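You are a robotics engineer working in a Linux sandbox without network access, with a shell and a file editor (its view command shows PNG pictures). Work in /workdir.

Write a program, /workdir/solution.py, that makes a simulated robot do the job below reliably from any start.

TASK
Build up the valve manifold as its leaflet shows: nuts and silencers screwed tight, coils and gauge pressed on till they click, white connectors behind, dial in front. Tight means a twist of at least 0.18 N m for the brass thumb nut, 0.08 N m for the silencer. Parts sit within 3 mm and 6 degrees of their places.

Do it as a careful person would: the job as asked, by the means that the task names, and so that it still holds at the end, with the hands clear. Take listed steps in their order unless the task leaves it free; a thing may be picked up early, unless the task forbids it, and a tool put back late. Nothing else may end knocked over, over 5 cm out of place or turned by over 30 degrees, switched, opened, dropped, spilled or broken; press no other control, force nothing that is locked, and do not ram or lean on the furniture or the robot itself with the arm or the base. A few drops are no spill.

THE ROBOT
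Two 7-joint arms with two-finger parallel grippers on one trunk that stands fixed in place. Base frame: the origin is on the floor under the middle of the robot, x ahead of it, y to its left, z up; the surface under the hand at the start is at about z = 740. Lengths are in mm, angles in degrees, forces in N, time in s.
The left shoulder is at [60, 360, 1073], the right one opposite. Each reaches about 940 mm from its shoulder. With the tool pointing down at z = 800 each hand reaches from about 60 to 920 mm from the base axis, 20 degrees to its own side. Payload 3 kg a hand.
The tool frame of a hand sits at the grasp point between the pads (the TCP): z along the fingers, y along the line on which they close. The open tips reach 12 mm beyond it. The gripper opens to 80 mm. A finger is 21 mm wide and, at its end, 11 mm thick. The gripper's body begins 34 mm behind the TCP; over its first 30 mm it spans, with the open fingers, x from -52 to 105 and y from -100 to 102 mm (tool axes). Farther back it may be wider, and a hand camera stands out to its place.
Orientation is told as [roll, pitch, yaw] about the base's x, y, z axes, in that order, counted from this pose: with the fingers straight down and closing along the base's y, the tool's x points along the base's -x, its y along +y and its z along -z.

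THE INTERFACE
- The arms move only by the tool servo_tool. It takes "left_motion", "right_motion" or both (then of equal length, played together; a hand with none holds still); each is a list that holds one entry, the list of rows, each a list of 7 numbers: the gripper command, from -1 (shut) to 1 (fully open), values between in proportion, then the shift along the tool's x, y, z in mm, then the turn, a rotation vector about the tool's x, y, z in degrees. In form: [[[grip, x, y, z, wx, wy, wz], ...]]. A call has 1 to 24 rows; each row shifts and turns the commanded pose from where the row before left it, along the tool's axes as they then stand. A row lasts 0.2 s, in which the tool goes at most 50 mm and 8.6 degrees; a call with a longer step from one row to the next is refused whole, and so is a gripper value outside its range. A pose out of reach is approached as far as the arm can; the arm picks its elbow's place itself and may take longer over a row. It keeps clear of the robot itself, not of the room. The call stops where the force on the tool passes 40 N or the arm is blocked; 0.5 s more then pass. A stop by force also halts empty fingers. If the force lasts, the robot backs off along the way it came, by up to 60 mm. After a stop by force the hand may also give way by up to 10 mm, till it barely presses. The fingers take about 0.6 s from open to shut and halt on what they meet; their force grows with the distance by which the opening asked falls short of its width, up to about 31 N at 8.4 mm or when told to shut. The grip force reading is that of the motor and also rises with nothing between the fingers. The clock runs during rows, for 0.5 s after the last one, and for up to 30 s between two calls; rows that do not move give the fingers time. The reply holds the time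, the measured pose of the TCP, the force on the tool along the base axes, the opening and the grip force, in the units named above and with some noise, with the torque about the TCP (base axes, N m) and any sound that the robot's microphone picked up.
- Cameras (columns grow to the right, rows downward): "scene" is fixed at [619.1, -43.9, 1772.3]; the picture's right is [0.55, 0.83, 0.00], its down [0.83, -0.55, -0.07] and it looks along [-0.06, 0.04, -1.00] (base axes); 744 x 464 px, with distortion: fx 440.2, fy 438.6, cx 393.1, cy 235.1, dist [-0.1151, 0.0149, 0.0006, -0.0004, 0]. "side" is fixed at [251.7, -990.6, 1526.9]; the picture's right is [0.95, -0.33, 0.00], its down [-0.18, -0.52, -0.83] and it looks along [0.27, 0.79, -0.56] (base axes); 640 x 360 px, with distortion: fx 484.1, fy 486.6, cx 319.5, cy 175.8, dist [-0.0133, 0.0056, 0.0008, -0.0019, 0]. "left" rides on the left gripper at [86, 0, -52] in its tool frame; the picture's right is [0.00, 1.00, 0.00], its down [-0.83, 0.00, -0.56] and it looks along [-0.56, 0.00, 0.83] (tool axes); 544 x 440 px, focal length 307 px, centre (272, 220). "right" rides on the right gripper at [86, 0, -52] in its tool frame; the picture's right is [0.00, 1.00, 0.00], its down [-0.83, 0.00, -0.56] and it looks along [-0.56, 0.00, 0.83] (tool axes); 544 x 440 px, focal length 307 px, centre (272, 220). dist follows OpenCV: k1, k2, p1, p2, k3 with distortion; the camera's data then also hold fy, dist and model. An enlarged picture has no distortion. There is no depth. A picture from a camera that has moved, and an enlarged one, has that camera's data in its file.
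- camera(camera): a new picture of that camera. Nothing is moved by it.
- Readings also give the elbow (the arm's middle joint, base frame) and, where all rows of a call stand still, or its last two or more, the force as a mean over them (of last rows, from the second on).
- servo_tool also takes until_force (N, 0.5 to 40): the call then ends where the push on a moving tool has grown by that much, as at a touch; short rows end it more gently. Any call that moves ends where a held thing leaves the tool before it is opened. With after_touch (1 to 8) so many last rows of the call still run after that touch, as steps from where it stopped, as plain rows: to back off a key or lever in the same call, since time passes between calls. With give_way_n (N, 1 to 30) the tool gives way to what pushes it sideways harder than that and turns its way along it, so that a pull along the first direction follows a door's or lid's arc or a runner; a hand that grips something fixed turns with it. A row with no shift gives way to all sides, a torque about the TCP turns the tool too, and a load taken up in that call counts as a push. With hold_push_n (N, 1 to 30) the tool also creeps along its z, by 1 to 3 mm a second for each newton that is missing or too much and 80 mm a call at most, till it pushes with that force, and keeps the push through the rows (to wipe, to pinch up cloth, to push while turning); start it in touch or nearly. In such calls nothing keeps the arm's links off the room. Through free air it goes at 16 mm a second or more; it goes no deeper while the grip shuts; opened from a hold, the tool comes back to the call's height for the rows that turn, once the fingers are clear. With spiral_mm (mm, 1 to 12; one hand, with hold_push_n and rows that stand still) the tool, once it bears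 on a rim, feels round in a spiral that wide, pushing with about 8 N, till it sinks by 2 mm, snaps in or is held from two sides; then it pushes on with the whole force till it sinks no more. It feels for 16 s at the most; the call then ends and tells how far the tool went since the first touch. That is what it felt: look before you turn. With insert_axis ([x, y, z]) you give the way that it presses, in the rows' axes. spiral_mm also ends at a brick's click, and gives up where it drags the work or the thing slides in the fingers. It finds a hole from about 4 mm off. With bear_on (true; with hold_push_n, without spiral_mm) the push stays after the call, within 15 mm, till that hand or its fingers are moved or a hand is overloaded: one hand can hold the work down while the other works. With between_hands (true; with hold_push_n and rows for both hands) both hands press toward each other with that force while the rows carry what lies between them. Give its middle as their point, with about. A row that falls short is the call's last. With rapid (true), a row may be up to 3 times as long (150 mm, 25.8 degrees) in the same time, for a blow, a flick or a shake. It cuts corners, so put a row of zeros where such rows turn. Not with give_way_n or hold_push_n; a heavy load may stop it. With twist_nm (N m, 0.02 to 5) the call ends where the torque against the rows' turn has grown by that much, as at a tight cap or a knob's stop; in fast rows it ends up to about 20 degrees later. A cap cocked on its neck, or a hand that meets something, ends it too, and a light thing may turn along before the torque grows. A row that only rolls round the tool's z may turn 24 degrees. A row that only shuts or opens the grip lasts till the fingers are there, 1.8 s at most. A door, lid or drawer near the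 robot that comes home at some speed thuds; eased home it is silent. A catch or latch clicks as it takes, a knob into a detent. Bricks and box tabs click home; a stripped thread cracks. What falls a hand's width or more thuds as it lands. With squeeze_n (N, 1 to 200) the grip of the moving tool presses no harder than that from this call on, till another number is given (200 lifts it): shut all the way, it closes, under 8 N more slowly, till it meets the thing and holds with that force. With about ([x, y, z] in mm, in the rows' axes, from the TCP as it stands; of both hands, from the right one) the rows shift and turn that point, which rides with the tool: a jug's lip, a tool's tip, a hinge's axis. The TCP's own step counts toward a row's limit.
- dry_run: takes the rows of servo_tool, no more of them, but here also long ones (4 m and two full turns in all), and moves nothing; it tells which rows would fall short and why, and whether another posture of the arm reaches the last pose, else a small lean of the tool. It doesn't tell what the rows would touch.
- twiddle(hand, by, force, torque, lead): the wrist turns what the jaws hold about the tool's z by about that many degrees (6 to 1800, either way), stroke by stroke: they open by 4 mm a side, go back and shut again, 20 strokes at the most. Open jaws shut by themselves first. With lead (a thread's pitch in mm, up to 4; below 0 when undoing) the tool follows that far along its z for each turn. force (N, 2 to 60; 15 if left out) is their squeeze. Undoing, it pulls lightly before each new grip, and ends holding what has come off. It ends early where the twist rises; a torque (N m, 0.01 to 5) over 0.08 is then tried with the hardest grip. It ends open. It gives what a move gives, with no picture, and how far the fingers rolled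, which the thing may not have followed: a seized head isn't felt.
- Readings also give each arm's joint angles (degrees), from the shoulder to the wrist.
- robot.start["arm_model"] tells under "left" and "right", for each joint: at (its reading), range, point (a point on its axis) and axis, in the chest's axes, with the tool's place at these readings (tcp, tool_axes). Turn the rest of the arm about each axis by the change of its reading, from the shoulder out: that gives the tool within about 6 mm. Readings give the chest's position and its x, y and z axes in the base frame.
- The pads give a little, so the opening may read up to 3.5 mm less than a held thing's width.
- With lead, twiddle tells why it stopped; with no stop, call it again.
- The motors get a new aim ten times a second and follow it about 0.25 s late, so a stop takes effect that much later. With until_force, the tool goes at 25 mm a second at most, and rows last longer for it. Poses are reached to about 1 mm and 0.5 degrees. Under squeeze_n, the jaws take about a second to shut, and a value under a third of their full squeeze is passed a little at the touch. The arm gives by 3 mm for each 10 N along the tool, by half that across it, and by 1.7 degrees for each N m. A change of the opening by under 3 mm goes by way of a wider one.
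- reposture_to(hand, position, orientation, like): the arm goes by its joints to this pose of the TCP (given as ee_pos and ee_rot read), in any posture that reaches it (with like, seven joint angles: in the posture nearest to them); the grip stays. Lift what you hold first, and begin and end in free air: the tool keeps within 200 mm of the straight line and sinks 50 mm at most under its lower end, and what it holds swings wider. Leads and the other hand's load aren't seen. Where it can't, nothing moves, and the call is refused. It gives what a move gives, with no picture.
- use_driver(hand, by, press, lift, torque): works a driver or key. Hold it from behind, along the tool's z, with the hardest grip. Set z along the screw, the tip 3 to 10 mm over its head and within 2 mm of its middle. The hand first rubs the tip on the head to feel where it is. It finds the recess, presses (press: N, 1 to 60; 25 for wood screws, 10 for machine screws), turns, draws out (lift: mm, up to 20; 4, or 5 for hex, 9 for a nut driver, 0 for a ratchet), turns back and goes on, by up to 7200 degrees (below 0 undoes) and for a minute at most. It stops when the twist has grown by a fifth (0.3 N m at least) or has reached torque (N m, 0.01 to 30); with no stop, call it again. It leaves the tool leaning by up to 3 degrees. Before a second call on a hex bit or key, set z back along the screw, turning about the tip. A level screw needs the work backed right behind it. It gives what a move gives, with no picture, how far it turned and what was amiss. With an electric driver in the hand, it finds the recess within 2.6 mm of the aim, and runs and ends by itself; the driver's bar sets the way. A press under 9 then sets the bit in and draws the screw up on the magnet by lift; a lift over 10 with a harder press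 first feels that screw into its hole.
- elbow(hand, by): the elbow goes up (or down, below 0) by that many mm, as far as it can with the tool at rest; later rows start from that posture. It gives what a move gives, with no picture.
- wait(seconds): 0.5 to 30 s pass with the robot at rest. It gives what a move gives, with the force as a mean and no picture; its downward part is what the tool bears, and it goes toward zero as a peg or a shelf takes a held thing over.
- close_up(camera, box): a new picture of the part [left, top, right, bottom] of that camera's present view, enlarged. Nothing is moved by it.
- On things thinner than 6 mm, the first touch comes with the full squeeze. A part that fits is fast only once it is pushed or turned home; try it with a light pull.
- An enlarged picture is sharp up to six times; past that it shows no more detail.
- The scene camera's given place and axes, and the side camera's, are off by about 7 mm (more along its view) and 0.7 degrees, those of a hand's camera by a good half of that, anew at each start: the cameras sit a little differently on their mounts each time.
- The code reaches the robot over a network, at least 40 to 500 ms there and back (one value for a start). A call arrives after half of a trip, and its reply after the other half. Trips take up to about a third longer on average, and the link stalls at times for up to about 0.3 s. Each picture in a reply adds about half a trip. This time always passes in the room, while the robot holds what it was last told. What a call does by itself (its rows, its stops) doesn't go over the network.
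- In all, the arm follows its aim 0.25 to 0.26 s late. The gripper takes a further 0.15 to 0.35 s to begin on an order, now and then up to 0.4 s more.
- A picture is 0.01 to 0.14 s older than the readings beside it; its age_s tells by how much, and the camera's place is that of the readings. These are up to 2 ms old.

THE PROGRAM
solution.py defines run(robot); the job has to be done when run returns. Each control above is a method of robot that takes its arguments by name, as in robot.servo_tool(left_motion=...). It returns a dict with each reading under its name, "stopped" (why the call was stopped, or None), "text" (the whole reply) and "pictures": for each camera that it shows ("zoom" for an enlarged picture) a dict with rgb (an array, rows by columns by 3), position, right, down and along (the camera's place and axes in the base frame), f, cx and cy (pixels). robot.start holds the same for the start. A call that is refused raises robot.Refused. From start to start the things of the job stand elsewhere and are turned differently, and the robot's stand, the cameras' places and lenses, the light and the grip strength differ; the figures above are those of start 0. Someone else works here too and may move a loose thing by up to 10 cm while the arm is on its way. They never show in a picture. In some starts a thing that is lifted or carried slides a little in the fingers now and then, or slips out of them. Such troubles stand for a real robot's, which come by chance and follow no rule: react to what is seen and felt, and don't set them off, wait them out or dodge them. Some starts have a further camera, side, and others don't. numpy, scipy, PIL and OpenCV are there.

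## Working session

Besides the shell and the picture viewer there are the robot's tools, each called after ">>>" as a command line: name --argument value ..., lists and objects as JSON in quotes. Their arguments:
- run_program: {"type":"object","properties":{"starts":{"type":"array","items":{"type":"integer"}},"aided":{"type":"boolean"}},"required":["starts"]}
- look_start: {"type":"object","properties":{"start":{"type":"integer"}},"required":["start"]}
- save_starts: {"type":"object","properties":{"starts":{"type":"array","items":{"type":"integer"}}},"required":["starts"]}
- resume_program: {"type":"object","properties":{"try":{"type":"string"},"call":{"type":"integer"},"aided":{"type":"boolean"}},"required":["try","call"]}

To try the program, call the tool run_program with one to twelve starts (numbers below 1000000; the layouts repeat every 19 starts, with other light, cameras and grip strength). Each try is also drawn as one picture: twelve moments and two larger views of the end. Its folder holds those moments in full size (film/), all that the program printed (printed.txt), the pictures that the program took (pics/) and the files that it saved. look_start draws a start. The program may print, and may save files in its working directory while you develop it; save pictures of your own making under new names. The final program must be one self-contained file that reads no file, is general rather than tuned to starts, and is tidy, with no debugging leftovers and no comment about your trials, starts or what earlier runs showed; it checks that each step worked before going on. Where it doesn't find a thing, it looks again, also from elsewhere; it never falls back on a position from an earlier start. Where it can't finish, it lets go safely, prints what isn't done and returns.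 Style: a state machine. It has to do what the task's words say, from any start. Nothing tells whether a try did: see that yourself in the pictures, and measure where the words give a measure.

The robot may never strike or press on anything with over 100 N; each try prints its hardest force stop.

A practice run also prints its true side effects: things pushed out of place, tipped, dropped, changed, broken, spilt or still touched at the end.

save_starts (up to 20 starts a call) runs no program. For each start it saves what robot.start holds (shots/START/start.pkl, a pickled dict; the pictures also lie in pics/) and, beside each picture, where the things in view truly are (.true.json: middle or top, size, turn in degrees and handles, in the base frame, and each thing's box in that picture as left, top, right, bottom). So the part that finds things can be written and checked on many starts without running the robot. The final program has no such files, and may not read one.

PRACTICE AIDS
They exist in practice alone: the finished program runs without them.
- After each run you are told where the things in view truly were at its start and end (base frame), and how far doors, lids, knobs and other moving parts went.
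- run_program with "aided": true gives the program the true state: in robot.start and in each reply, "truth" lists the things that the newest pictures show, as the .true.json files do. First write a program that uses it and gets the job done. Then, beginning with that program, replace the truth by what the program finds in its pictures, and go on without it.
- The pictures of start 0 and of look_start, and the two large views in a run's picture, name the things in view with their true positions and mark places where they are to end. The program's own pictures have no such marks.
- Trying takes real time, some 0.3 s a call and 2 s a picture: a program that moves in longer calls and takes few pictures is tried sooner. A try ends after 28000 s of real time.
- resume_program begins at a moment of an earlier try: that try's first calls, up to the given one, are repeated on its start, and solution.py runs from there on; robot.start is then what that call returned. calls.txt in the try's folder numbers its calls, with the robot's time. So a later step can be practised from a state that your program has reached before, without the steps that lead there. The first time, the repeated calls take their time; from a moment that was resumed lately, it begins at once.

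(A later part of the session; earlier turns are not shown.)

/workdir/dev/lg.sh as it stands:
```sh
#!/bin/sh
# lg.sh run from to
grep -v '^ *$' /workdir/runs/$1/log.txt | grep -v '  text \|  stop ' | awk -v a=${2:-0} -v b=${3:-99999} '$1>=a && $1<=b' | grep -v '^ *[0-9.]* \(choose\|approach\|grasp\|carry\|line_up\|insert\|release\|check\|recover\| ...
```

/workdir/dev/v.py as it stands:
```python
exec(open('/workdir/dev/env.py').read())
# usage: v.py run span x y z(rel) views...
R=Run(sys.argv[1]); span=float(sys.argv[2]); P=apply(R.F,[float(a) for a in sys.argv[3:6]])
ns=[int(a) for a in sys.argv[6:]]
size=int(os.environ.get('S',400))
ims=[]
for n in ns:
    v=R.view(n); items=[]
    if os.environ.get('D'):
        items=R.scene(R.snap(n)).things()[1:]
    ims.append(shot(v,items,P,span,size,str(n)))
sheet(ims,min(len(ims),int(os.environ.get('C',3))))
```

```bash
cd /workdir; sh dev/lg.sh 035_start111 1480 2150 | grep -v "joints\|roll" | head -70; OMP_NUM_THREADS=1 python dev/tq.py 035_start100 035_start106; grep "grip 0 {'squeeze_n': 200}" runs/035_start100/log.txt | awk '{print $1,$7,$8}' | sed -n '10,40p' | tr '\n' ';'
```

```text
1504.5 SUBJ red valve [ 178.58 -164.01 -31.55] r[0.2 0.4 4.6] d [ 0.22 -0.89 0.01] 2.2 a 0.52 v [99, 100]
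1504.5 also silencer [ 170.26 -100.12 -12.18] r[-0. -0. -7.5] d [ 1.56 -1.38 -0.46] 179.9 a 0.41 v [99, 100]
1504.5 7 red valve right cost 10.6 w 20 30 G [-28.05 0. 31.14] r[173.9 0. 46.6] lean 30 30 out cpu 6.2
1523.6 feel 3 False miss [ 1.01 0.7 -0.27] F [ 0. 0.1 -0.4] w 29.8
1528.2 grip 0 {'squeeze_n': 5} -> 19.6 5.5 [ 0.5 0.2 -0.6]
1529.8 grip 0 {'squeeze_n': 200} -> 18.6 41.6 [0.2 0.9 0.3]
1538.0 TROUBLE carry the part slipped out of the fingers
1539.8 search
1555.1 also nut [ 13.56 -257.7 -32.19] r[-0. -0. 72.6] d [ 0.56 -0.17 0.03] 178.7 a 0.64 v [101, 102, 103]
1555.1 also silencer [170.92 -46.76 -12.18] r[0. 0. 1.7] d [ 0.67 -0.74 -0. ] 85.1 a 0.42 v [101, 102, 103]
1555.1 found red valve [ 742.5 -184.8 750.3] tilt 90 yaw 7
1555.1 stock 17 rack [169.63 -47.54 -12.18] r[ 0. -0.1 -0.2] leaflet [234. 0. -32.] r[ 0. 18. -0.] cpu 13 v [101, 102, 103]
1555.1 7 red valve right cost 15.4 w 56 66 G [ 0. 15.64 21.03] r[ 90.7 90.7 -52.4] lean 30 40 ASIDE [ 145.88 -173.88 -32.17] r[ 0. 0. 135.] out cpu 29.6
1594.7 SUBJ red valve [ 129.96 -165.65 -21.87] r[89.9 5.4 5.3] d [-0.22 0.28 -0. ] 0.0 a 0.58 v [104, 105]
1594.7 7 red valve right cost 15.4 w 56 66 G [ 0. 15.64 21.03] r[ 90.7 90.7 -52.4] lean 30 40 ASIDE [ 145.88 -173.88 -32.17] r[ 0. 0. 135.] out cpu 5.5
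1614.7 feel 3 False miss [-0.56 -0.85 0.55] F [-0.7 0.6 0. ] w 66.2
1617.4 grip 0 {'squeeze_n': 5} -> 55.6 8.1 [0.8 0.1 1.5]
1619.0 grip 0 {'squeeze_n': 200} -> 55.3 41.2 [-0.5 -0.7 -1.6]
1647.1 feel 3 False miss [ 0.2 -1.32 0.07] F [-0.1 -0.7 -0.6] w 55.0
1655.0 search
1672.1 also nut [ 13.21 -257.65 -32.2 ] r[ -0. -0. -18.8] d [-0.34 0.05 -0.01] 91.4 a 0.71 v [106, 107, 108]
1672.1 also silencer [169.46 -98.65 -12.23] r[ 0. -0. 86.1] d [-0.69 0.48 -0.01] 94.3 a 0.39 v [106, 107, 108]
1672.1 also silencer [171.52 -44.67 -12.46] r[ 0.5 -3.3 91.8] d [ 0.21 1.54 -0.3 ] 90.2 a 0.4 v [106, 107, 108]
1672.1 found red valve [ 748.9 -178.7 761. ] tilt 0 yaw 136
1672.1 stock 17 rack [169.63 -47.54 -12.18] r[ 0. -0.1 -0.2] leaflet [234. 0. -32.] r[ 0. 18. -0.] cpu 14 v [106, 107, 108]
1672.1 7 red valve right cost 2.5 w 20 30 G [ 4.25 0. 25.27] r[ 0. 172.5 0. ] lean 8 8 out cpu 2.5
1700.9 SUBJ red valve [ 139. -180.88 -32.19] r[ 0. -0. 135.9] d [ 0.24 -0.34 0. ] 0.2 a 0.49 v [109, 110]
1700.9 7 red valve right cost 2.5 w 20 30 G [ 4.25 0. 25.27] r[ 0. 172.5 0. ] lean 8 8 out cpu 9.1
1721.2 feel 3 False miss [-0.22 0.07 -1.96] F [-0.6 -0.1 0.2] w 30.4
1724.7 grip 0 {'squeeze_n': 5} -> 19.8 4.6 [-0.2 -0.7 -0.2]
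1726.2 grip 0 {'squeeze_n': 200} -> 19.1 41.4 [-0.4 0.3 0.5]
1745.1 held d [0.16 0.16 0.61] r [-0.1 0.4 0. ] a 0.48 v 111
1753.7 feel 4 False miss [0.44 0.66 2.3 ] F [-1.3 -0.5 0.7] w 19.1
1753.7 at [0.38 0.63 0.81] r[-0. 0.1 0.2] 
1771.0 SUBJ red valve [ 0.64 -53.87 2.84] r[-0.3 0.2 0.2] d [0.69 0.23 0.84] 0.4 a 0.55 v [112, 113]
1771.0 SLIDE bar left [-63.73 3.89 -8.82] r[ 0.1 155. -0. ] way [-11.65 43.47 0. ] cpu 44.4
1815.8 SUBJ bar [-67.45 -2.51 -32.16] r[-0. -0. 5.1] d [ 0.13 0.5 -0.03] 0.1 a 0.51 v [114, 115]
1815.8 SLIDE bar left [-63.62 4.39 -8.85] r[ 0.1 155. -0. ] way [-11.65 43.47 0. ] cpu 6.3
1815.8 slide
1835.4 feel 4 True miss [-0.1 0.95 5.88] F [-0.2 -0.4 0.9] w 0.0
1839.7 feel 10 True miss [ 5.48 -20.13 1.99] F [-0.8 0.6 1.3] w 0.0
1842.2 search
1866.0 also nut [ 8.44 227.57 -32.16] r[ -0. -0. -16.4] d [ 0.03 -1. -0.79] 91.9 a 0.6 v [116, 117, 118]
1866.0 also bar [-73.4 20.69 -31.15] r[-0.2 -1.5 5. ] d [ 6.13 -20.56 1.01] 1.5 a 0.43 v [116, 117, 118]
1866.0 stock 17 rack [169.63 -47.54 -12.18] r[ 0. -0.1 -0.2] leaflet [234. 0. -32.] r[ 0. 18. -0.] cpu 5 v [116, 117, 118]
1866.0 8 bar left cost 10.1 w 18 22 G [ 0. 91.03 15.31] r[119.3 119.3 -15.7] lean 15 15 out cpu 3.5
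1889.9 SUBJ bar [-72.86 13.64 -32.19] r[-0. 0. 5.2] d [ 0.65 -7.05 -1.04] 1.5 a 0.51 v [119, 120]
1889.9 8 bar left cost 11.6 w 18 22 G [ 0. 93.01 16.1 ] r[114.9 114.9 -22.9] lean 23 22 out cpu 5.0
1908.0 feel 3 True miss [ 0.36 0.08 -0.23] F [-1.2 0.5 -0.5] w 22.0
1910.4 grip 0 {'squeeze_n': 5} -> 18.1 7.2 [ 0.4 -0.3 0.3]
1912.0 grip 0 {'squeeze_n': 200} -> 17.4 42.3 [ 0.3 -1.1 0.6]
1925.3 held d [0.38 0. 0.6 ] r [-0.2 0. 0.1] a 0.45 v 121
1933.9 feel 4 True miss [0.89 0.4 2.11] F [ 0.9 0.9 -0.9] w 17.4
1933.9 at [0.97 0.34 1. ] r[-0.2 -0.1 0. ] 
1949.2 SUBJ bar [-15.84 -0.55 26.03] r[-0. -0. -0.] d [ 0.16 -0.54 0.03] 0.0 a 0.48 v [122, 123]
1949.2 10 nut right cost 0.2 w 25.4 35.4 G [-0. 0. 14.5] r[180. 0. 0.] lean 0 0 out cpu 2.4
1974.4 SUBJ nut [ 13.43 -257.23 -32.14] r[ -0. 0. -111.1] d [0.21 0.42 0.06] 92.3 a 0.58 v [124, 125]
1974.4 10 nut right cost 0.2 w 25.4 35.4 G [-0. 0. 18.] r[180. 0. 0.] lean 0 0 out cpu 1.6
1987.1 feel 3 False miss [ 0.97 0.83 -0.23] F [ 0.2 -0.2 0. ] w 35.8
1991.2 grip 0 {'squeeze_n': 5} -> 24.8 4.9 [ 0. -0.3 -0.5]
1992.7 grip 0 {'squeeze_n': 200} -> 23.9 40.5 [-0.4 1.4 -0.1]
2001.4 TROUBLE carry the part slipped out of the fingers
2003.4 search
2016.6 stock 16 rack [169.63 -47.54 -12.18] r[ 0. -0.1 -0.2] leaflet [234. 0. -32.] r[ 0. 18. -0.] cpu 8 v [126, 127, 128]
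2016.6 10 nut left cost 0.2 w 25.4 35.4 G [-0. 0. 18.] r[ 0. 180. 0.] lean 0 0 out cpu 0.8
2040.5 SUBJ nut [ 7.89 228.41 -31.34] r[ -0.1 1.7 -13.1] d [-0.32 0.82 0.82] 3.7 a 0.56 v [129, 130]
2040.5 10 nut left cost 0.2 w 25.4 35.4 G [-0. 0. 18.] r[180. 0. 0.] lean 2 0 out cpu 2.2
2055.2 feel 3 False miss [ 0.31 0.82 -1.72] F [-0.8 -0.4 0.7] w 35.3
2057.9 grip 0 {'squeeze_n': 5} -> 24.9 7.2 [-0.1 0. -0.3]
2059.5 grip 0 {'squeeze_n': 200} -> 24.2 40.9 [ 0. 0.3 -0.2]
911.0 19.6 19.8;993.7 19.4 19.3;1065.1 17.5 19.3;1132.7 24.7 18.3;1195.1 24.7 18.5;1476.0 24.8 20.5;1538.0 24.7 20.0;1602.5 24.5 19.6;1671.9 24.4 19.9;1737.7 24.8 19.9;1829.7 24.4 19.8;1894.6 24.5 19.9;1961.8 24.7 20.0;2022.2 24.6 19.9;2077.9 24.8 20.3;2135.0 25.0 19.7;2228.2 24.5 20.1;2283.8 24.5 20.2;2344.2 24.2 20.2;2403.8 24.5 20.0;2462.7 24.6 19.9;2516.9 24.7 19.7;2603.7 25.1 19.7;2660.2 25.0 20.5;2720.7 24.8 19.7;2780.7 24.9 20.3;2839.6 25.1 20.6;2890.6 24.8 20.1;2939.1 24.9 20.1;3035.0 24.9 20.8;3099.6 24.9 19.8;
```

View /tmp/a.png

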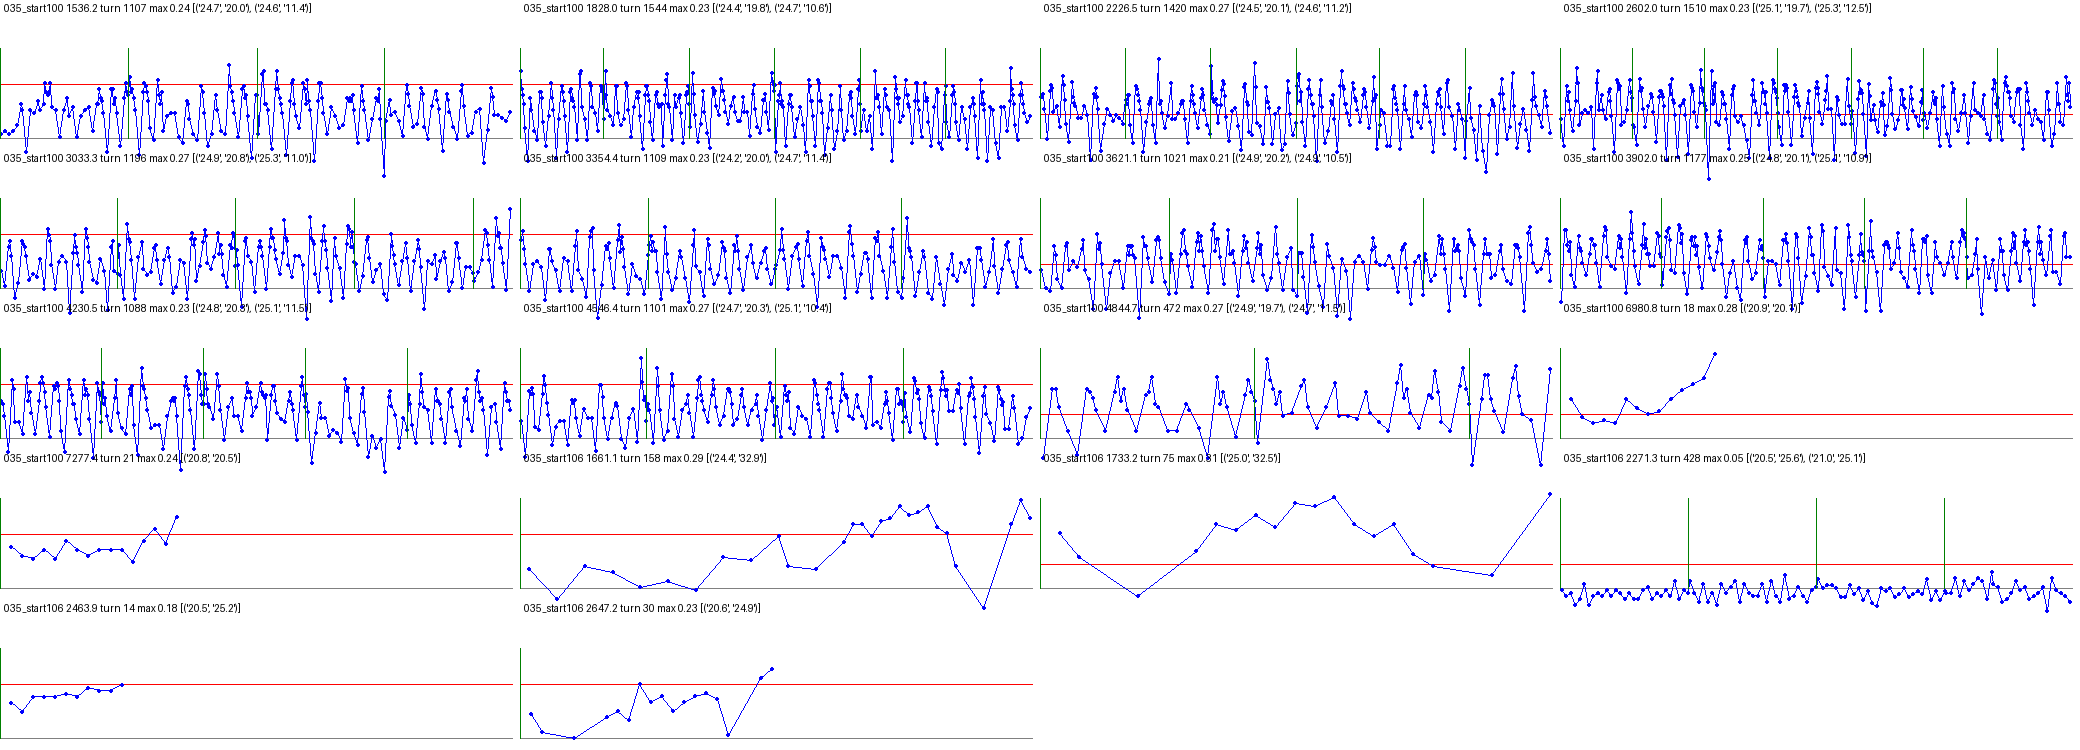

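```bash
cd /workdir; grep -n "stop " runs/035_start101/log.txt | grep -v "changed by as" | cut -c1-220; sh dev/lg.sh 035_start101 200 1200 | grep -v "joints\|grip 0\|roll" | grep -v "also nut\|also coil\|also .* valve" | cut -c1-170 | head -90
```

```text
281:1078.1       stop right stopped in row 7 (right hand): the force on the tool passed its limit  [0.6 0.6 0.4]
505:1902.7       stop left stopped in row 7 (left hand): the torque grew by the amount asked; the [0.3 0.4 0.1]
523:1972.1       stop right stopped in row 3 (right hand): the torque grew by the amount asked; th [-0.2  1.9  0. ]
562:2036.6       stop left stopped in row 2 (left hand): the torque grew by the amount asked; the [1.9 1.2 0.3]
738:2601.1       stop right stopped in row 6 (right hand): the torque grew by the amount asked; th [ 0.  -0.3 -0.1]
 200.5 feel 4 True miss [-0.59 -0.06 2.11] F [-0.2 0.8 0.3] w 18.8
 200.5 at [0.56 0.07 0.61] r[ 0. 0.2 -0.4] 
 215.2 SUBJ gasket [ 0.25 53.86 0.1 ] r[ 0. 0. -179.9] d [ 0.25 -0.14 0.1 ] 0.1 a 0.73 v [25, 26]
 215.2 1 gasket right cost 2.7 w 56 66 G [-0. -0. 12.] r[-127.3 -127.3 -0. ] lean 0 0 out cpu 2.6
 233.3 SUBJ gasket [ 82.55 -59.2 -32.18] r[ 0. 0. -75.8] d [ 0.53 0.17 -0.01] 179.9 a 0.73 v [27, 28]
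 233.3 1 gasket right cost 2.7 w 56 66 G [-0. -0. 12.] r[-127.3 127.3 0. ] lean 0 0 out cpu 2.3
 245.4 feel 3 False miss [0.28 0.33 0.82] F [ 1. -0.1 1. ] w 65.6
 263.1 held d [-0.13 0.05 1.1 ] r [-0.2 -0. 0. ] a 0.62 v 29
 269.8 feel 4 True miss [-0.25 -0.37 2.52] F [0. 0.2 0.1] w 55.2
 269.8 at [-0.27 -0.36 1.02] r[0. 0.1 0.2] 
 284.0 SUBJ gasket [ 0.94 18.7 -0.06] r[ 0. -0. -179.8] d [ 0.94 0.7 -0.06] 179.8 a 0.78 v [30, 31]
 284.0 SLIDE gasket right [-71.5 -13.77 -18.19] r[ 0.2 180. -0. ] way [ 0. 35. 0.] cpu 14.0
 310.1 SUBJ gasket [-71.14 -13.29 -32.18] r[-0. -0. 42.4] d [0.36 0.48 0.02] 0.1 a 0.72 v [32, 33]
 310.1 SLIDE gasket right [-71.14 -13.29 -18.18] r[ 0.2 180. -0. ] way [ 0. 35. 0.] cpu 4.5
 310.1 slide
 323.9 feel 4 True miss [0.06 0.03 6.62] F [-0.3 -0.7 0.6] w 0.0
 327.3 feel 10 True miss [ -0.34 -23.87 1.5 ] F [-0.8 0.1 2.2] w 0.0
 328.6 feel 10 True miss [ 0.26 -19.67 1.6 ] F [-1.6 -0.1 1.2] w 0.0
 330.0 feel 10 True miss [ -0.04 -15.07 1.4 ] F [-1.3 -0.2 3.3] w 0.0
 330.0 search
 348.5 also gauge [168.6 12.87 -12.25] r[ 0. -0. 0.8] d [-1.71 0.23 -0.11] 1.9 a 0.48 v [34, 35, 36]
 348.5 stock 17 rack [169.75 -47.39 -12.23] r[-0. -0.1 -0.2] leaflet [222. 0. -32.] r[-0. 18. -0.] cpu 4 v [34, 35, 36]
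 348.5 2 gasket right cost 3.4 w 20 30 G [18. 0. 12.] r[180. 0. 0.] lean 0 0 out cpu 2.4
 362.1 SUBJ gasket GONE [-71.12 10.94 -32.18] r[-0. -0. 42.4] d [0. 0. 0.] 0.0 a 0.05 v [37, 38]
 362.1 TROUBLE approach the gasket is not where it was expected
 362.1 search
 376.9 also gasket [ 70.56 110.86 -25.64] r[-15.8 -9.4 134.1] d [ 1.04 1.28 -0.15] 179.7 a 0.63 v [39, 40, 41]
 376.9 also gauge [172. 12.9 -12.25] r[-0. -0. -0.] d [3.4 0.04 0. ] 0.8 a 0.45 v [39, 40, 41]
 376.9 found gasket [591.2 -48.8 741. ] tilt 0 yaw -137
 376.9 stock 17 rack [169.75 -47.39 -12.23] r[-0. -0.1 -0.2] leaflet [222. 0. -32.] r[-0. 18. -0.] cpu 7 v [39, 40, 41]
 376.9 SLIDE gasket left [ 70.06 110.79 -11.7 ] r[173.9 46.4 -0. ] way [ -0. -45. 0.] cpu 10.2
 408.7 SUBJ gasket [ 69.09 109.84 -25.02] r[ 8.4 -13.3 -44.6] d [-1.48 -1.03 0.62] 179.9 a 0.67 v [42, 43]
 408.7 SLIDE gasket left [ 68.57 109.74 -11.09] r[173.9 46.4 -0. ] way [ -0. -45. 0.] cpu 2.1
 408.7 slide
 419.0 feel 4 True miss [-0.4 -0.79 7.43] F [-0.2 -0.2 0.1] w 0.0
 422.5 feel 10 True miss [-0.51 35.63 1.39] F [-1.2 -0.5 3.9] w 0.0
 424.2 feel 10 True miss [-0.91 23.93 1.29] F [-0.6 -1.4 3.6] w 0.0
 425.7 feel 10 True miss [-1.01 17.73 1.49] F [-1. -1.2 4.9] w 0.0
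 425.7 search
 441.3 also gasket [ 68.89 70.06 -25.38] r[ 8.5 -13.4 -45.8] d [ 0.67 -7.35 -0.36] 1.3 a 0.61 v [44, 45, 46]
 441.3 also gauge [169.96 12.85 -12.23] r[-0. -0. 0.3] d [-2.04 -0.06 0.02] 0.3 a 0.49 v [44, 45, 46]
 441.3 also silencer [169.92 -46.67 -12.24] r[-0. -0. 6.2] d [ 0.61 0.3 -0.01] 89.9 a 0.39 v [44, 45, 46]
 441.3 also bar [ 83.6 72.37 -32.2 ] r[0. 0. 9.5] d [ -2.82 -22.98 -0.04] 0.3 a 0.39 v [44, 45, 46]
 441.3 stock 17 rack [169.75 -47.39 -12.23] r[-0. -0.1 -0.2] leaflet [222. 0. -32.] r[-0. 18. -0.] cpu 11 v [44, 45, 46]
 441.3 SLIDE gasket right [ 68.37 69.98 -11.45] r[-46.4 173.9 0. ] way [ -0. -45. 0.] cpu 11.9
 479.4 SUBJ gasket [ 69.03 70.25 -25.57] r[-16.1 -9.2 132.7] d [ 0.15 0.2 -0.18] 179.8 a 0.67 v [47, 48]
 479.4 SLIDE gasket right [ 68.53 70.19 -11.63] r[-46.4 173.9 0. ] way [ -0. -45. 0.] cpu 4.7
 479.4 slide
 493.3 feel 4 True miss [ 0.06 -0.53 8.07] F [-0.2 0.4 0.6] w 0.3
 496.6 feel 10 True miss [-0.4 39.47 1.6 ] F [-0.9 -1. 4.4] w 0.3
 498.8 feel 10 True miss [-0.9 23.47 1.5 ] F [ 0.7 -0.8 3.6] w 0.3
 500.6 feel 10 True miss [-0.5 11.97 1.3 ] F [-1.1 -0.7 4.7] w 0.3
 500.6 search
 519.1 also gasket [ 68.96 28.1 -26.26] r[ 7.6 -12.6 -48.9] d [ 0.41 -5.7 -0.69] 177.2 a 0.64 v [49, 50, 51]
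 519.1 also silencer [169.82 -47.02 -12.24] r[-0. -0. 94.6] d [-0.1 -0.35 -0.01] 88.4 a 0.39 v [49, 50, 51]
 519.1 also silencer [169.07 -98.9 -12.21] r[-0. 0. 80.8] d [0.05 0.22 0.97] 178.7 a 0.35 v [49, 50, 51]
 519.1 also bar [ 81.54 50.83 -32.19] r[ -0. 0. -170.6] d [ -2.02 -21.54 0.01] 179.9 a 0.33 v [49, 50, 51]
 519.1 stock 17 rack [169.75 -47.39 -12.23] r[-0. -0.1 -0.2] leaflet [222. 0. -32.] r[-0. 18. -0.] cpu 9 v [49, 50, 51]
 519.1 2 gasket right cost 9.3 w 56 60 G [ 0. 12.63 10.81] r[119.3 119.3 -15.7] lean 9 15 out cpu 5.2
 540.4 SUBJ gasket [ 68.91 28.3 -25.91] r[ 8.5 -12.8 -48.7] d [-0.06 0.19 0.34] 1.0 a 0.71 v [52, 53]
 540.4 SLIDE gasket right [ 68.41 28.22 -11.98] r[ 0.2 180. -0. ] way [ -0. -45. 0.] cpu 12.3
 566.2 SUBJ gasket [ 68.94 28.04 -26.1 ] r[-15.9 -10.4 130.1] d [ 0.03 -0.26 -0.19] 180.0 a 0.67 v [54, 55]
 566.2 SLIDE gasket right [ 68.43 27.96 -12.17] r[ 0.2 180. -0. ] way [ -0. -45. 0.] cpu 5.0
 566.2 slide
 581.4 feel 4 True miss [-0.12 -0. 8.51] F [-0.2 0.3 0.2] w 0.0
 587.2 search
 605.4 also gasket [ 67.05 -20.92 -26.4 ] r[ 9.1 -13.2 -48.8] d [-1.64 -4.75 -0.3 ] 179.8 a 0.61 v [56, 57, 58]
 605.4 also bar GONE [ 81.54 50.83 -32.19] r[ -0. 0. -170.6] d [0. 0. 0.] 0.0 a 0.05 v [56, 57, 58]
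 605.4 found bar [745.8 -75.6 743.9] tilt 0 yaw 9
 605.4 stock 17 rack [169.75 -47.39 -12.23] r[-0. -0.1 -0.2] leaflet [222. 0. -32.] r[-0. 18. -0.] cpu 19 v [56, 57, 58]
 605.4 SLIDE gasket right [-69.89 -0.8 -18.25] r[ 0.2 180. -0. ] way [-6.47 24.15 0. ] cpu 20.6
 646.4 SUBJ gasket [-69.72 -0.5 -32.23] r[-0. -0. 42.9] d [0.17 0.31 0.02] 180.0 a 0.71 v [59, 60]
 646.4 SLIDE gasket right [-69.73 -0.5 -18.23] r[ 0.2 180. -0. ] way [-6.47 24.15 0. ] cpu 4.4
 646.4 slide
 659.4 feel 4 True miss [0.07 0.23 6.67] F [0.2 0.2 0.9] w 0.1
 661.5 feel 10 True miss [ 6.91 -28.18 1.3 ] F [-1.3 1.3 2. ] w 0.1
 663.3 feel 10 True miss [ 3.61 -15.58 1.6 ] F [-0.6 3.3 1.6] w 0.1
 664.9 feel 10 True miss [ 1.81 -10.08 1.4 ] F [-0.3 1.2 3.9] w 0.1
 664.9 search
 683.3 also silencer [169.65 -99.41 -12.84] r[ 0.6 -2.1 -95.9] d [-0.36 -0.34 -0.63] 179.8 a 0.34 v [61, 62, 63]
 683.3 also gasket [-73.09 12.8 -32.24] r[ 0. -0. 42.6] d [ 1.84 -3.66 -0.01] 0.3 a 0.68 v [61, 62, 63]
 683.3 also bar [ 85.69 -27.74 -32.18] r[ -0. -0. -170.5] d [0.61 0.19 0.03] 179.9 a 0.41 v [61, 62, 63]
 683.3 stock 17 rack [169.75 -47.39 -12.23] r[-0. -0.1 -0.2] leaflet [222. 0. -32.] r[-0. 18. -0.] cpu 6 v [61, 62, 63]
 683.3 2 gasket right cost 3.3 w 20 24 G [-0. 0. 12.] r[180. 0. 0.] lean 0 0 out cpu 3.9
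 700.0 SUBJ gasket [-73.11 13.11 -32.14] r[ -0. -0. -137.4] d [-0.02 0.31 0.1 ] 180.0 a 0.71 v [64, 65]
 700.0 2 gasket right cost 3.2 w 20 24 G [-0. 0. 12.] r[ 0. 180. 0.] lean 0 0 out cpu 2.5
 712.0 feel 3 True miss [ 0.39 -0.37 0.78] F [-0.6 0.3 0.2] w 24.2
 727.9 held d [-0.04 0.2 -0.26] r [ 0. -0.1 -0.1] a 0.69 v 66
 733.6 feel 4 True miss [-0.29 0.1 1.2 ] F [-0.6 0.2 0. ] w 18.9
 733.6 at [-0.32 0.16 -0.3 ] r[0.3 0.2 0.3] 
```

```bash
cd /workdir; export OMP_NUM_THREADS=1; S=420 C=4 python dev/v.py 035_start109 150 183 105 -20 57 58 59 60 61 62 63 64
```

```text
(no output)
```

View /tmp/a.png

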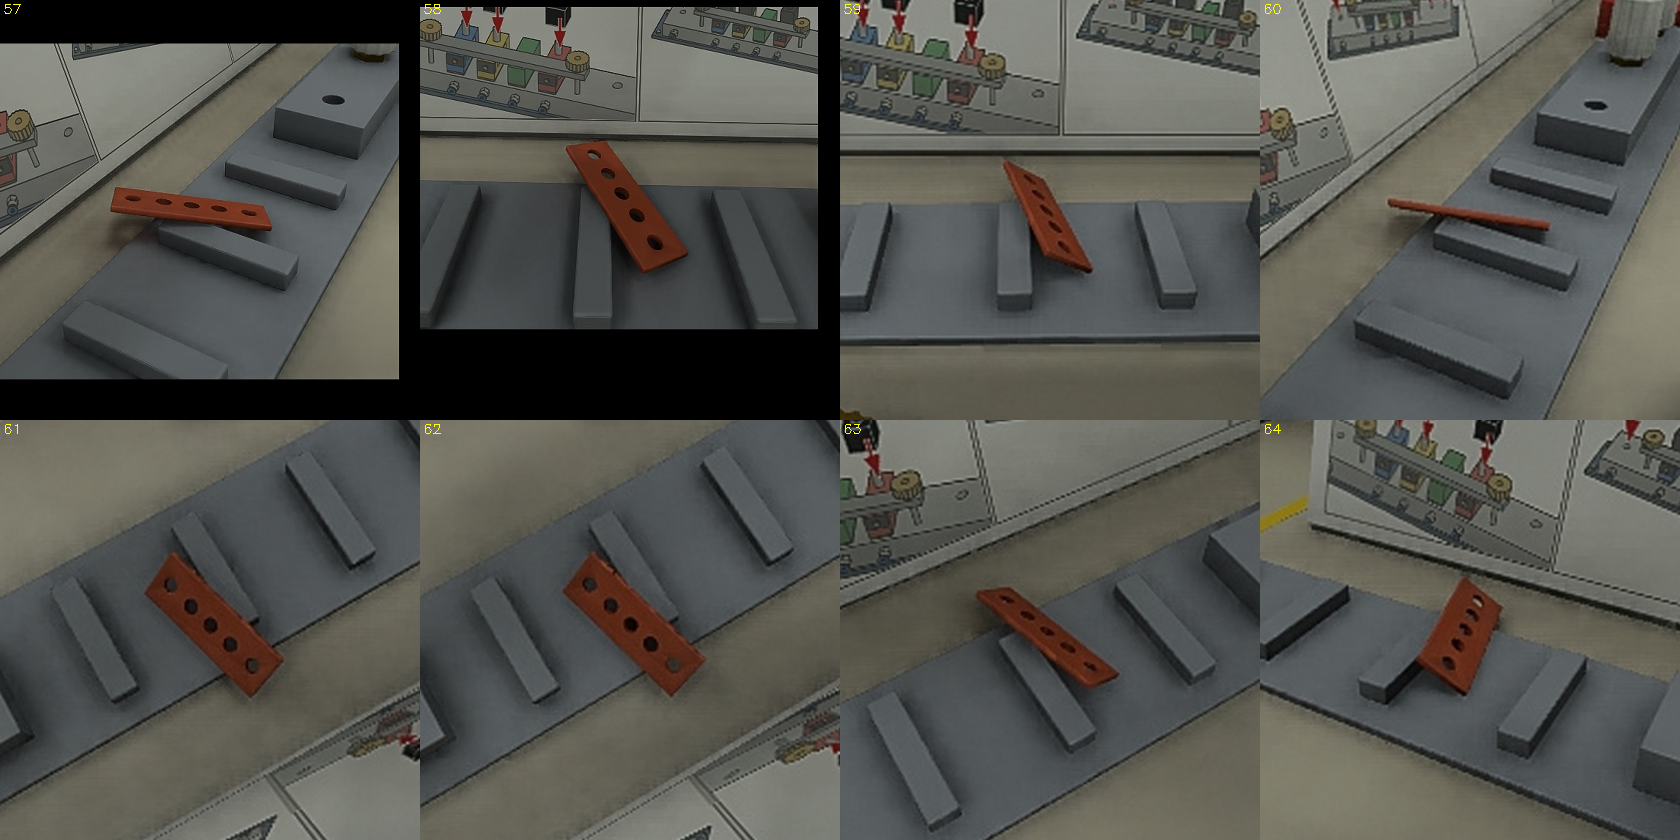

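```bash
cd /workdir; grep -v '^ *$' runs/035_start101/log.txt | awk '$1>985 && $1<1200' | grep -v joints | cut -c1-250 | head -60; grep "stock\|silencer" runs/035_start101/log.txt | awk '$1>1078 && $1<2400' | cut -c1-200; grep -B8 -A8 "passed its limit" runs/035_start110/log.txt | cut -c1-220; grep -v '^ *$' runs/035_start109/log.txt | awk '$1>764 && $1<800' | cut -c1-250
```

```text
 993.3 let_go
1000.5       stop right stopped in row 6 (right hand): the force on the tool changed by as muc [ 0.3 -0.6 -0.2]
1000.5     feel 3 True miss [-0.82 -0.34 25.89] F [ 0.3 -0.6 -0.2] w 16.9
1006.9 search
1017.7     also nut  [  0.5  224.33 -32.2 ] r[  -0.    -0.  -170.9] d [-0.06 -0.68  0.85] 88.5 a 0.6 v [83, 84, 85]
1017.7     also gauge GONE [170.6   12.77 -12.18] r[ 0.   0.  -0.1] d [0. 0. 0.] 0.0 a 0.05 v [83, 84, 85]
1017.7     also silencer GONE [169.3  -46.79 -12.22] r[ -0.   -0.  -92.5] d [0. 0. 0.] 0.0 a 0.08 v [83, 84, 85]
1017.7     also silencer GONE [168.89 -98.88 -12.2 ] r[ -0.   -0.  -98.7] d [0. 0. 0.] 0.0 a 0.08 v [83, 84, 85]
1017.7     found gauge [864.3 -25.4 779.2] tilt 0 yaw 9
1017.7     found silencer [ 593.5 -364.8  750.8] tilt 90 yaw -172
1017.7     found bar [735.5  79.3 743.9] tilt 0 yaw -155
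1017.7     stock 16 rack [169.75 -47.39 -12.23] r[-0.  -0.1 -0.2] leaflet [222.   0. -32.] r[-0. 18. -0.] cpu 28 v [83, 84, 85]
1017.7 choose
1017.7    SLIDE gasket right [ 56.88 -26.92 -19.21] r[  0.2 180.   -0. ] way [30.31 17.5   0.  ] cpu 13.3
1017.7 approach
1058.5     SUBJ gasket  [ 56.81 -26.55 -32.15] r[ -0.   -0.  -66.3] d [-0.05  0.36  1.06] 1.0 a 0.72 v [86, 87]
1058.5    SLIDE gasket right [ 56.81 -26.55 -18.15] r[  0.2 180.   -0. ] way [30.31 17.5   0.  ] cpu 4.7
1058.5 slide
1072.4       stop right stopped in row 7 (right hand): the force on the tool changed by as muc [-0.7  0.9  0.3]
1072.4     feel 4 True miss [0.48 0.13 6.39] F [-0.7  0.9  0.3] w 0.0
1076.2       stop right stopped in row 12 (right hand): the force on the tool changed by as mu [-1.5 -0.4  3.2]
1076.2     feel 10 True miss [-17.26  -9.13   1.6 ] F [-1.5 -0.4  3.2] w 0.0
1078.1       stop right stopped in row 7 (right hand): the force on the tool passed its limit  [0.6 0.6 0.4]
1078.1     feel 10 True miss [-5.66 -3.23 -0.6 ] F [0.6 0.6 0.4] w 8.2
1079.5 search
1098.1     also gasket GONE [ 87.83  -9.16 -32.15] r[ -0.   -0.  -66.3] d [0. 0. 0.] 0.0 a 0.02 v [88, 89, 90]
1098.1     also bar  [ 74.93 127.02 -32.18] r[-0.  -0.  24.8] d [-0.15 -0.02  0.04] 179.9 a 0.49 v [88, 89, 90]
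1098.1     found gasket [732.5 -64.8 740.9] tilt 0 yaw 112
1098.1     found silencer [ 802.3 -357.4  750.8] tilt 90 yaw 5
1098.1     stock 17 rack [169.75 -47.39 -12.23] r[-0.  -0.1 -0.2] leaflet [222.   0. -32.] r[-0. 18. -0.] cpu 21 v [88, 89, 90]
1098.1 choose
1098.1    3 gasket right cost 2.4 w 56 66 G [-0.   7.5 12. ] r[-127.3  127.3    0. ] lean 0 0  out  cpu 1.1
1098.1 approach
1126.5     SUBJ gasket  [ 71.91 -16.83 -32.14] r[ -0.    0.  111.5] d [0.07 0.22 0.09] 0.1 a 0.69 v [91, 92]
1126.5    3 gasket right cost 2.4 w 56 66 G [-0.   7.5 12. ] r[-127.3  127.3    0. ] lean 0 0  out  cpu 2.9
1126.5 grasp
1139.3     feel 3 False miss [-0.17  0.31  0.78] F [-1.  -0.5  2.1] w 66.0
1142.2     grip 0 {'squeeze_n': 5} -> 56.0 4.4 [0.2 0.3 2.9]
1143.4     grip 0 {'squeeze_n': 200} -> 55.2 32.7 [0.6 0.  2.4]
1143.4 carry
1153.7 line_up
1156.7     held d [-0.16  0.02  1.72] r [ 0.1 -0.5  0.4] a 0.54 v 93
1156.7 insert
1162.0       stop right stopped in row 6 (right hand): the force on the tool changed by as muc [-1.1  0.5 -0.2]
1162.0     feel 4 True miss [-0.14 -0.46  9.3 ] F [-1.1  0.5 -0.2] w 55.2
1165.6     rub [1. 0.] [ -0.12 -54.19   1.52] r[-0.1 -0.1 -0. ] [-3.5 -0.1  2. ]
1166.8       stop right stopped in row 3 (right hand): the force on the tool changed by as muc [-0.6  0.5  0.6]
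1166.8     feel 4 True miss [-0.14 -0.16  3.1 ] F [-0.6  0.5  0.6] w 55.2
1166.8     at [-0.12 -0.19  1.62] r[-0.1 -0.1 -0. ] 
1166.8 release
1169.1 check
1181.3     SUBJ gasket  [  0.54 -54.35  -0.02] r[ -0.    0.  179.8] d [ 0.54 -0.35 -0.02] 179.8 a 0.76 v [94, 95]
1181.3 choose
1181.3    4 blue valve right cost 1.7 w 20 30 G [ 4.25  0.   25.27] r[  0.  172.5   0. ] lean 7 8  out  cpu 4.0
1181.3 approach
1098.1     found silencer [ 802.3 -357.4  750.8] tilt 90 yaw 5
1098.1     stock 17 rack [169.75 -47.39 -12.23] r[-0.  -0.1 -0.2] leaflet [222.   0. -32.] r[-0. 18. -0.] cpu 21 v [88, 89, 90]
1201.7     also silencer GONE [ 153.97 -308.53  -21.35] r[  4.2 -89.9   4.2] d [0. 0. 0.] 0.0 a 0.05 v [96, 97]
1217.3     stock 16 rack [169.75 -47.39 -12.23] r[-0.  -0.1 -0.2] leaflet [222.   0. -32.] r[-0. 18. -0.] cpu 18 v [98, 99, 100]
2352.2    15 silencer right cost 8.9 w 21.8 31.8 G [ 5.91  0.   21.91] r[-166.3   -0.    68.9] lean 45 45  out  cpu 1.7
2366.0     SUBJ silencer GONE [ -80.72 -318.3   -21.35] r[-123.9   -7.1 -123.9] d [0. 0. 0.] 0.0 a 0.05 v [164, 165]
2366.0 TROUBLE approach the silencer is not where it was expected
2381.7     stock 15 rack [169.75 -47.39 -12.23] r[-0.  -0.1 -0.2] leaflet [222.   0. -32.] r[-0. 18. -0.] cpu 10 v [166, 167, 168]
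 225.7 choose
 225.7    1 gasket left cost 1.4 w 56 66 G [-0.  5. 12.] r[-127.3 -127.3   -0. ] lean 0 0  out  cpu 1.5
 225.7     joints [[-1, -22, -5, 153, -3, 49, -4], [22, 40, 13, 87, -10, 53, -52]]
 225.7 approach
 238.4     SUBJ gasket  [-47.16 177.19 -32.  ] r[  0.    0.  178.6] d [ 0.87  0.66 -0.05] 179.9 a 0.72 v [26, 27]
 238.4    1 gasket left cost 1.3 w 56 66 G [-0.   2.5 12. ] r[-127.3 -127.3   -0. ] lean 0 0  out  cpu 1.8
 238.4 grasp
 251.2     feel 3 False miss [-0.07  0.69  0.88] F [-1.   0.5  3.3] w 65.4
 252.4       stop left stopped in row 1 (left hand): the force on the tool passed its limit a [ 0.4 -0.9  1.3]
 252.4     grip 0 {'squeeze_n': 5} -> 63.6 0.2 [ 0.4 -0.9  1.3]
 254.3     grip 0 {'squeeze_n': 200} -> 55.7 23.3 [-0.8  0.6 -0.2]
 254.3 carry
 265.0 line_up
 268.2     held d [ 0.3  -0.04  3.04] r [ 0.2 -0.6 -0.3] a 0.53 v 28
 268.2 insert
 274.6       stop left stopped in row 8 (left hand): the force on the tool changed by as much [-0.5  0.1  0.2]
 274.6     feel 4 True miss [-0.12  0.24  5.05] F [-0.5  0.1  0.2] w 55.7
 765.0     SUBJ gasket  [189.12 108.16 -20.75] r[16.6 -4.9 31.3] d [ 0.6  -1.04  0.05] 1.3 a 0.67 v [57, 58]
 765.0    3 gasket left cost 6.6 w 20 35.40912484418304 G [17.29  0.1  10.13] r[ 36.5 147.3 -20.8] lean 32 22 ASIDE [-46.   226.   -32.34] r[ 0.  -0.  45.1] out  cpu 6.2
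 765.0 grasp
 782.3       text ['the left forearm leant on something, up to 5 N']
 782.3     feel 3 False miss [0.26 0.54 0.27] F [0.6 0.8 0.2] w 35.4
 789.2       text ['the left forearm leant on something, up to 13 N']
 789.2     grip 0 {'squeeze_n': 5} -> 0.0 3.5 [0.8 0.1 4.5]
 790.5       text ['the left forearm leant on something, up to 5 N']
 790.5     grip 0 {'squeeze_n': 200} -> 0.0 32.7 [ 0.4 -0.3  0.2]
 790.5 TROUBLE grasp the fingers missed the gasket
 790.5 recover
 790.5 let_go
 797.6 search
```

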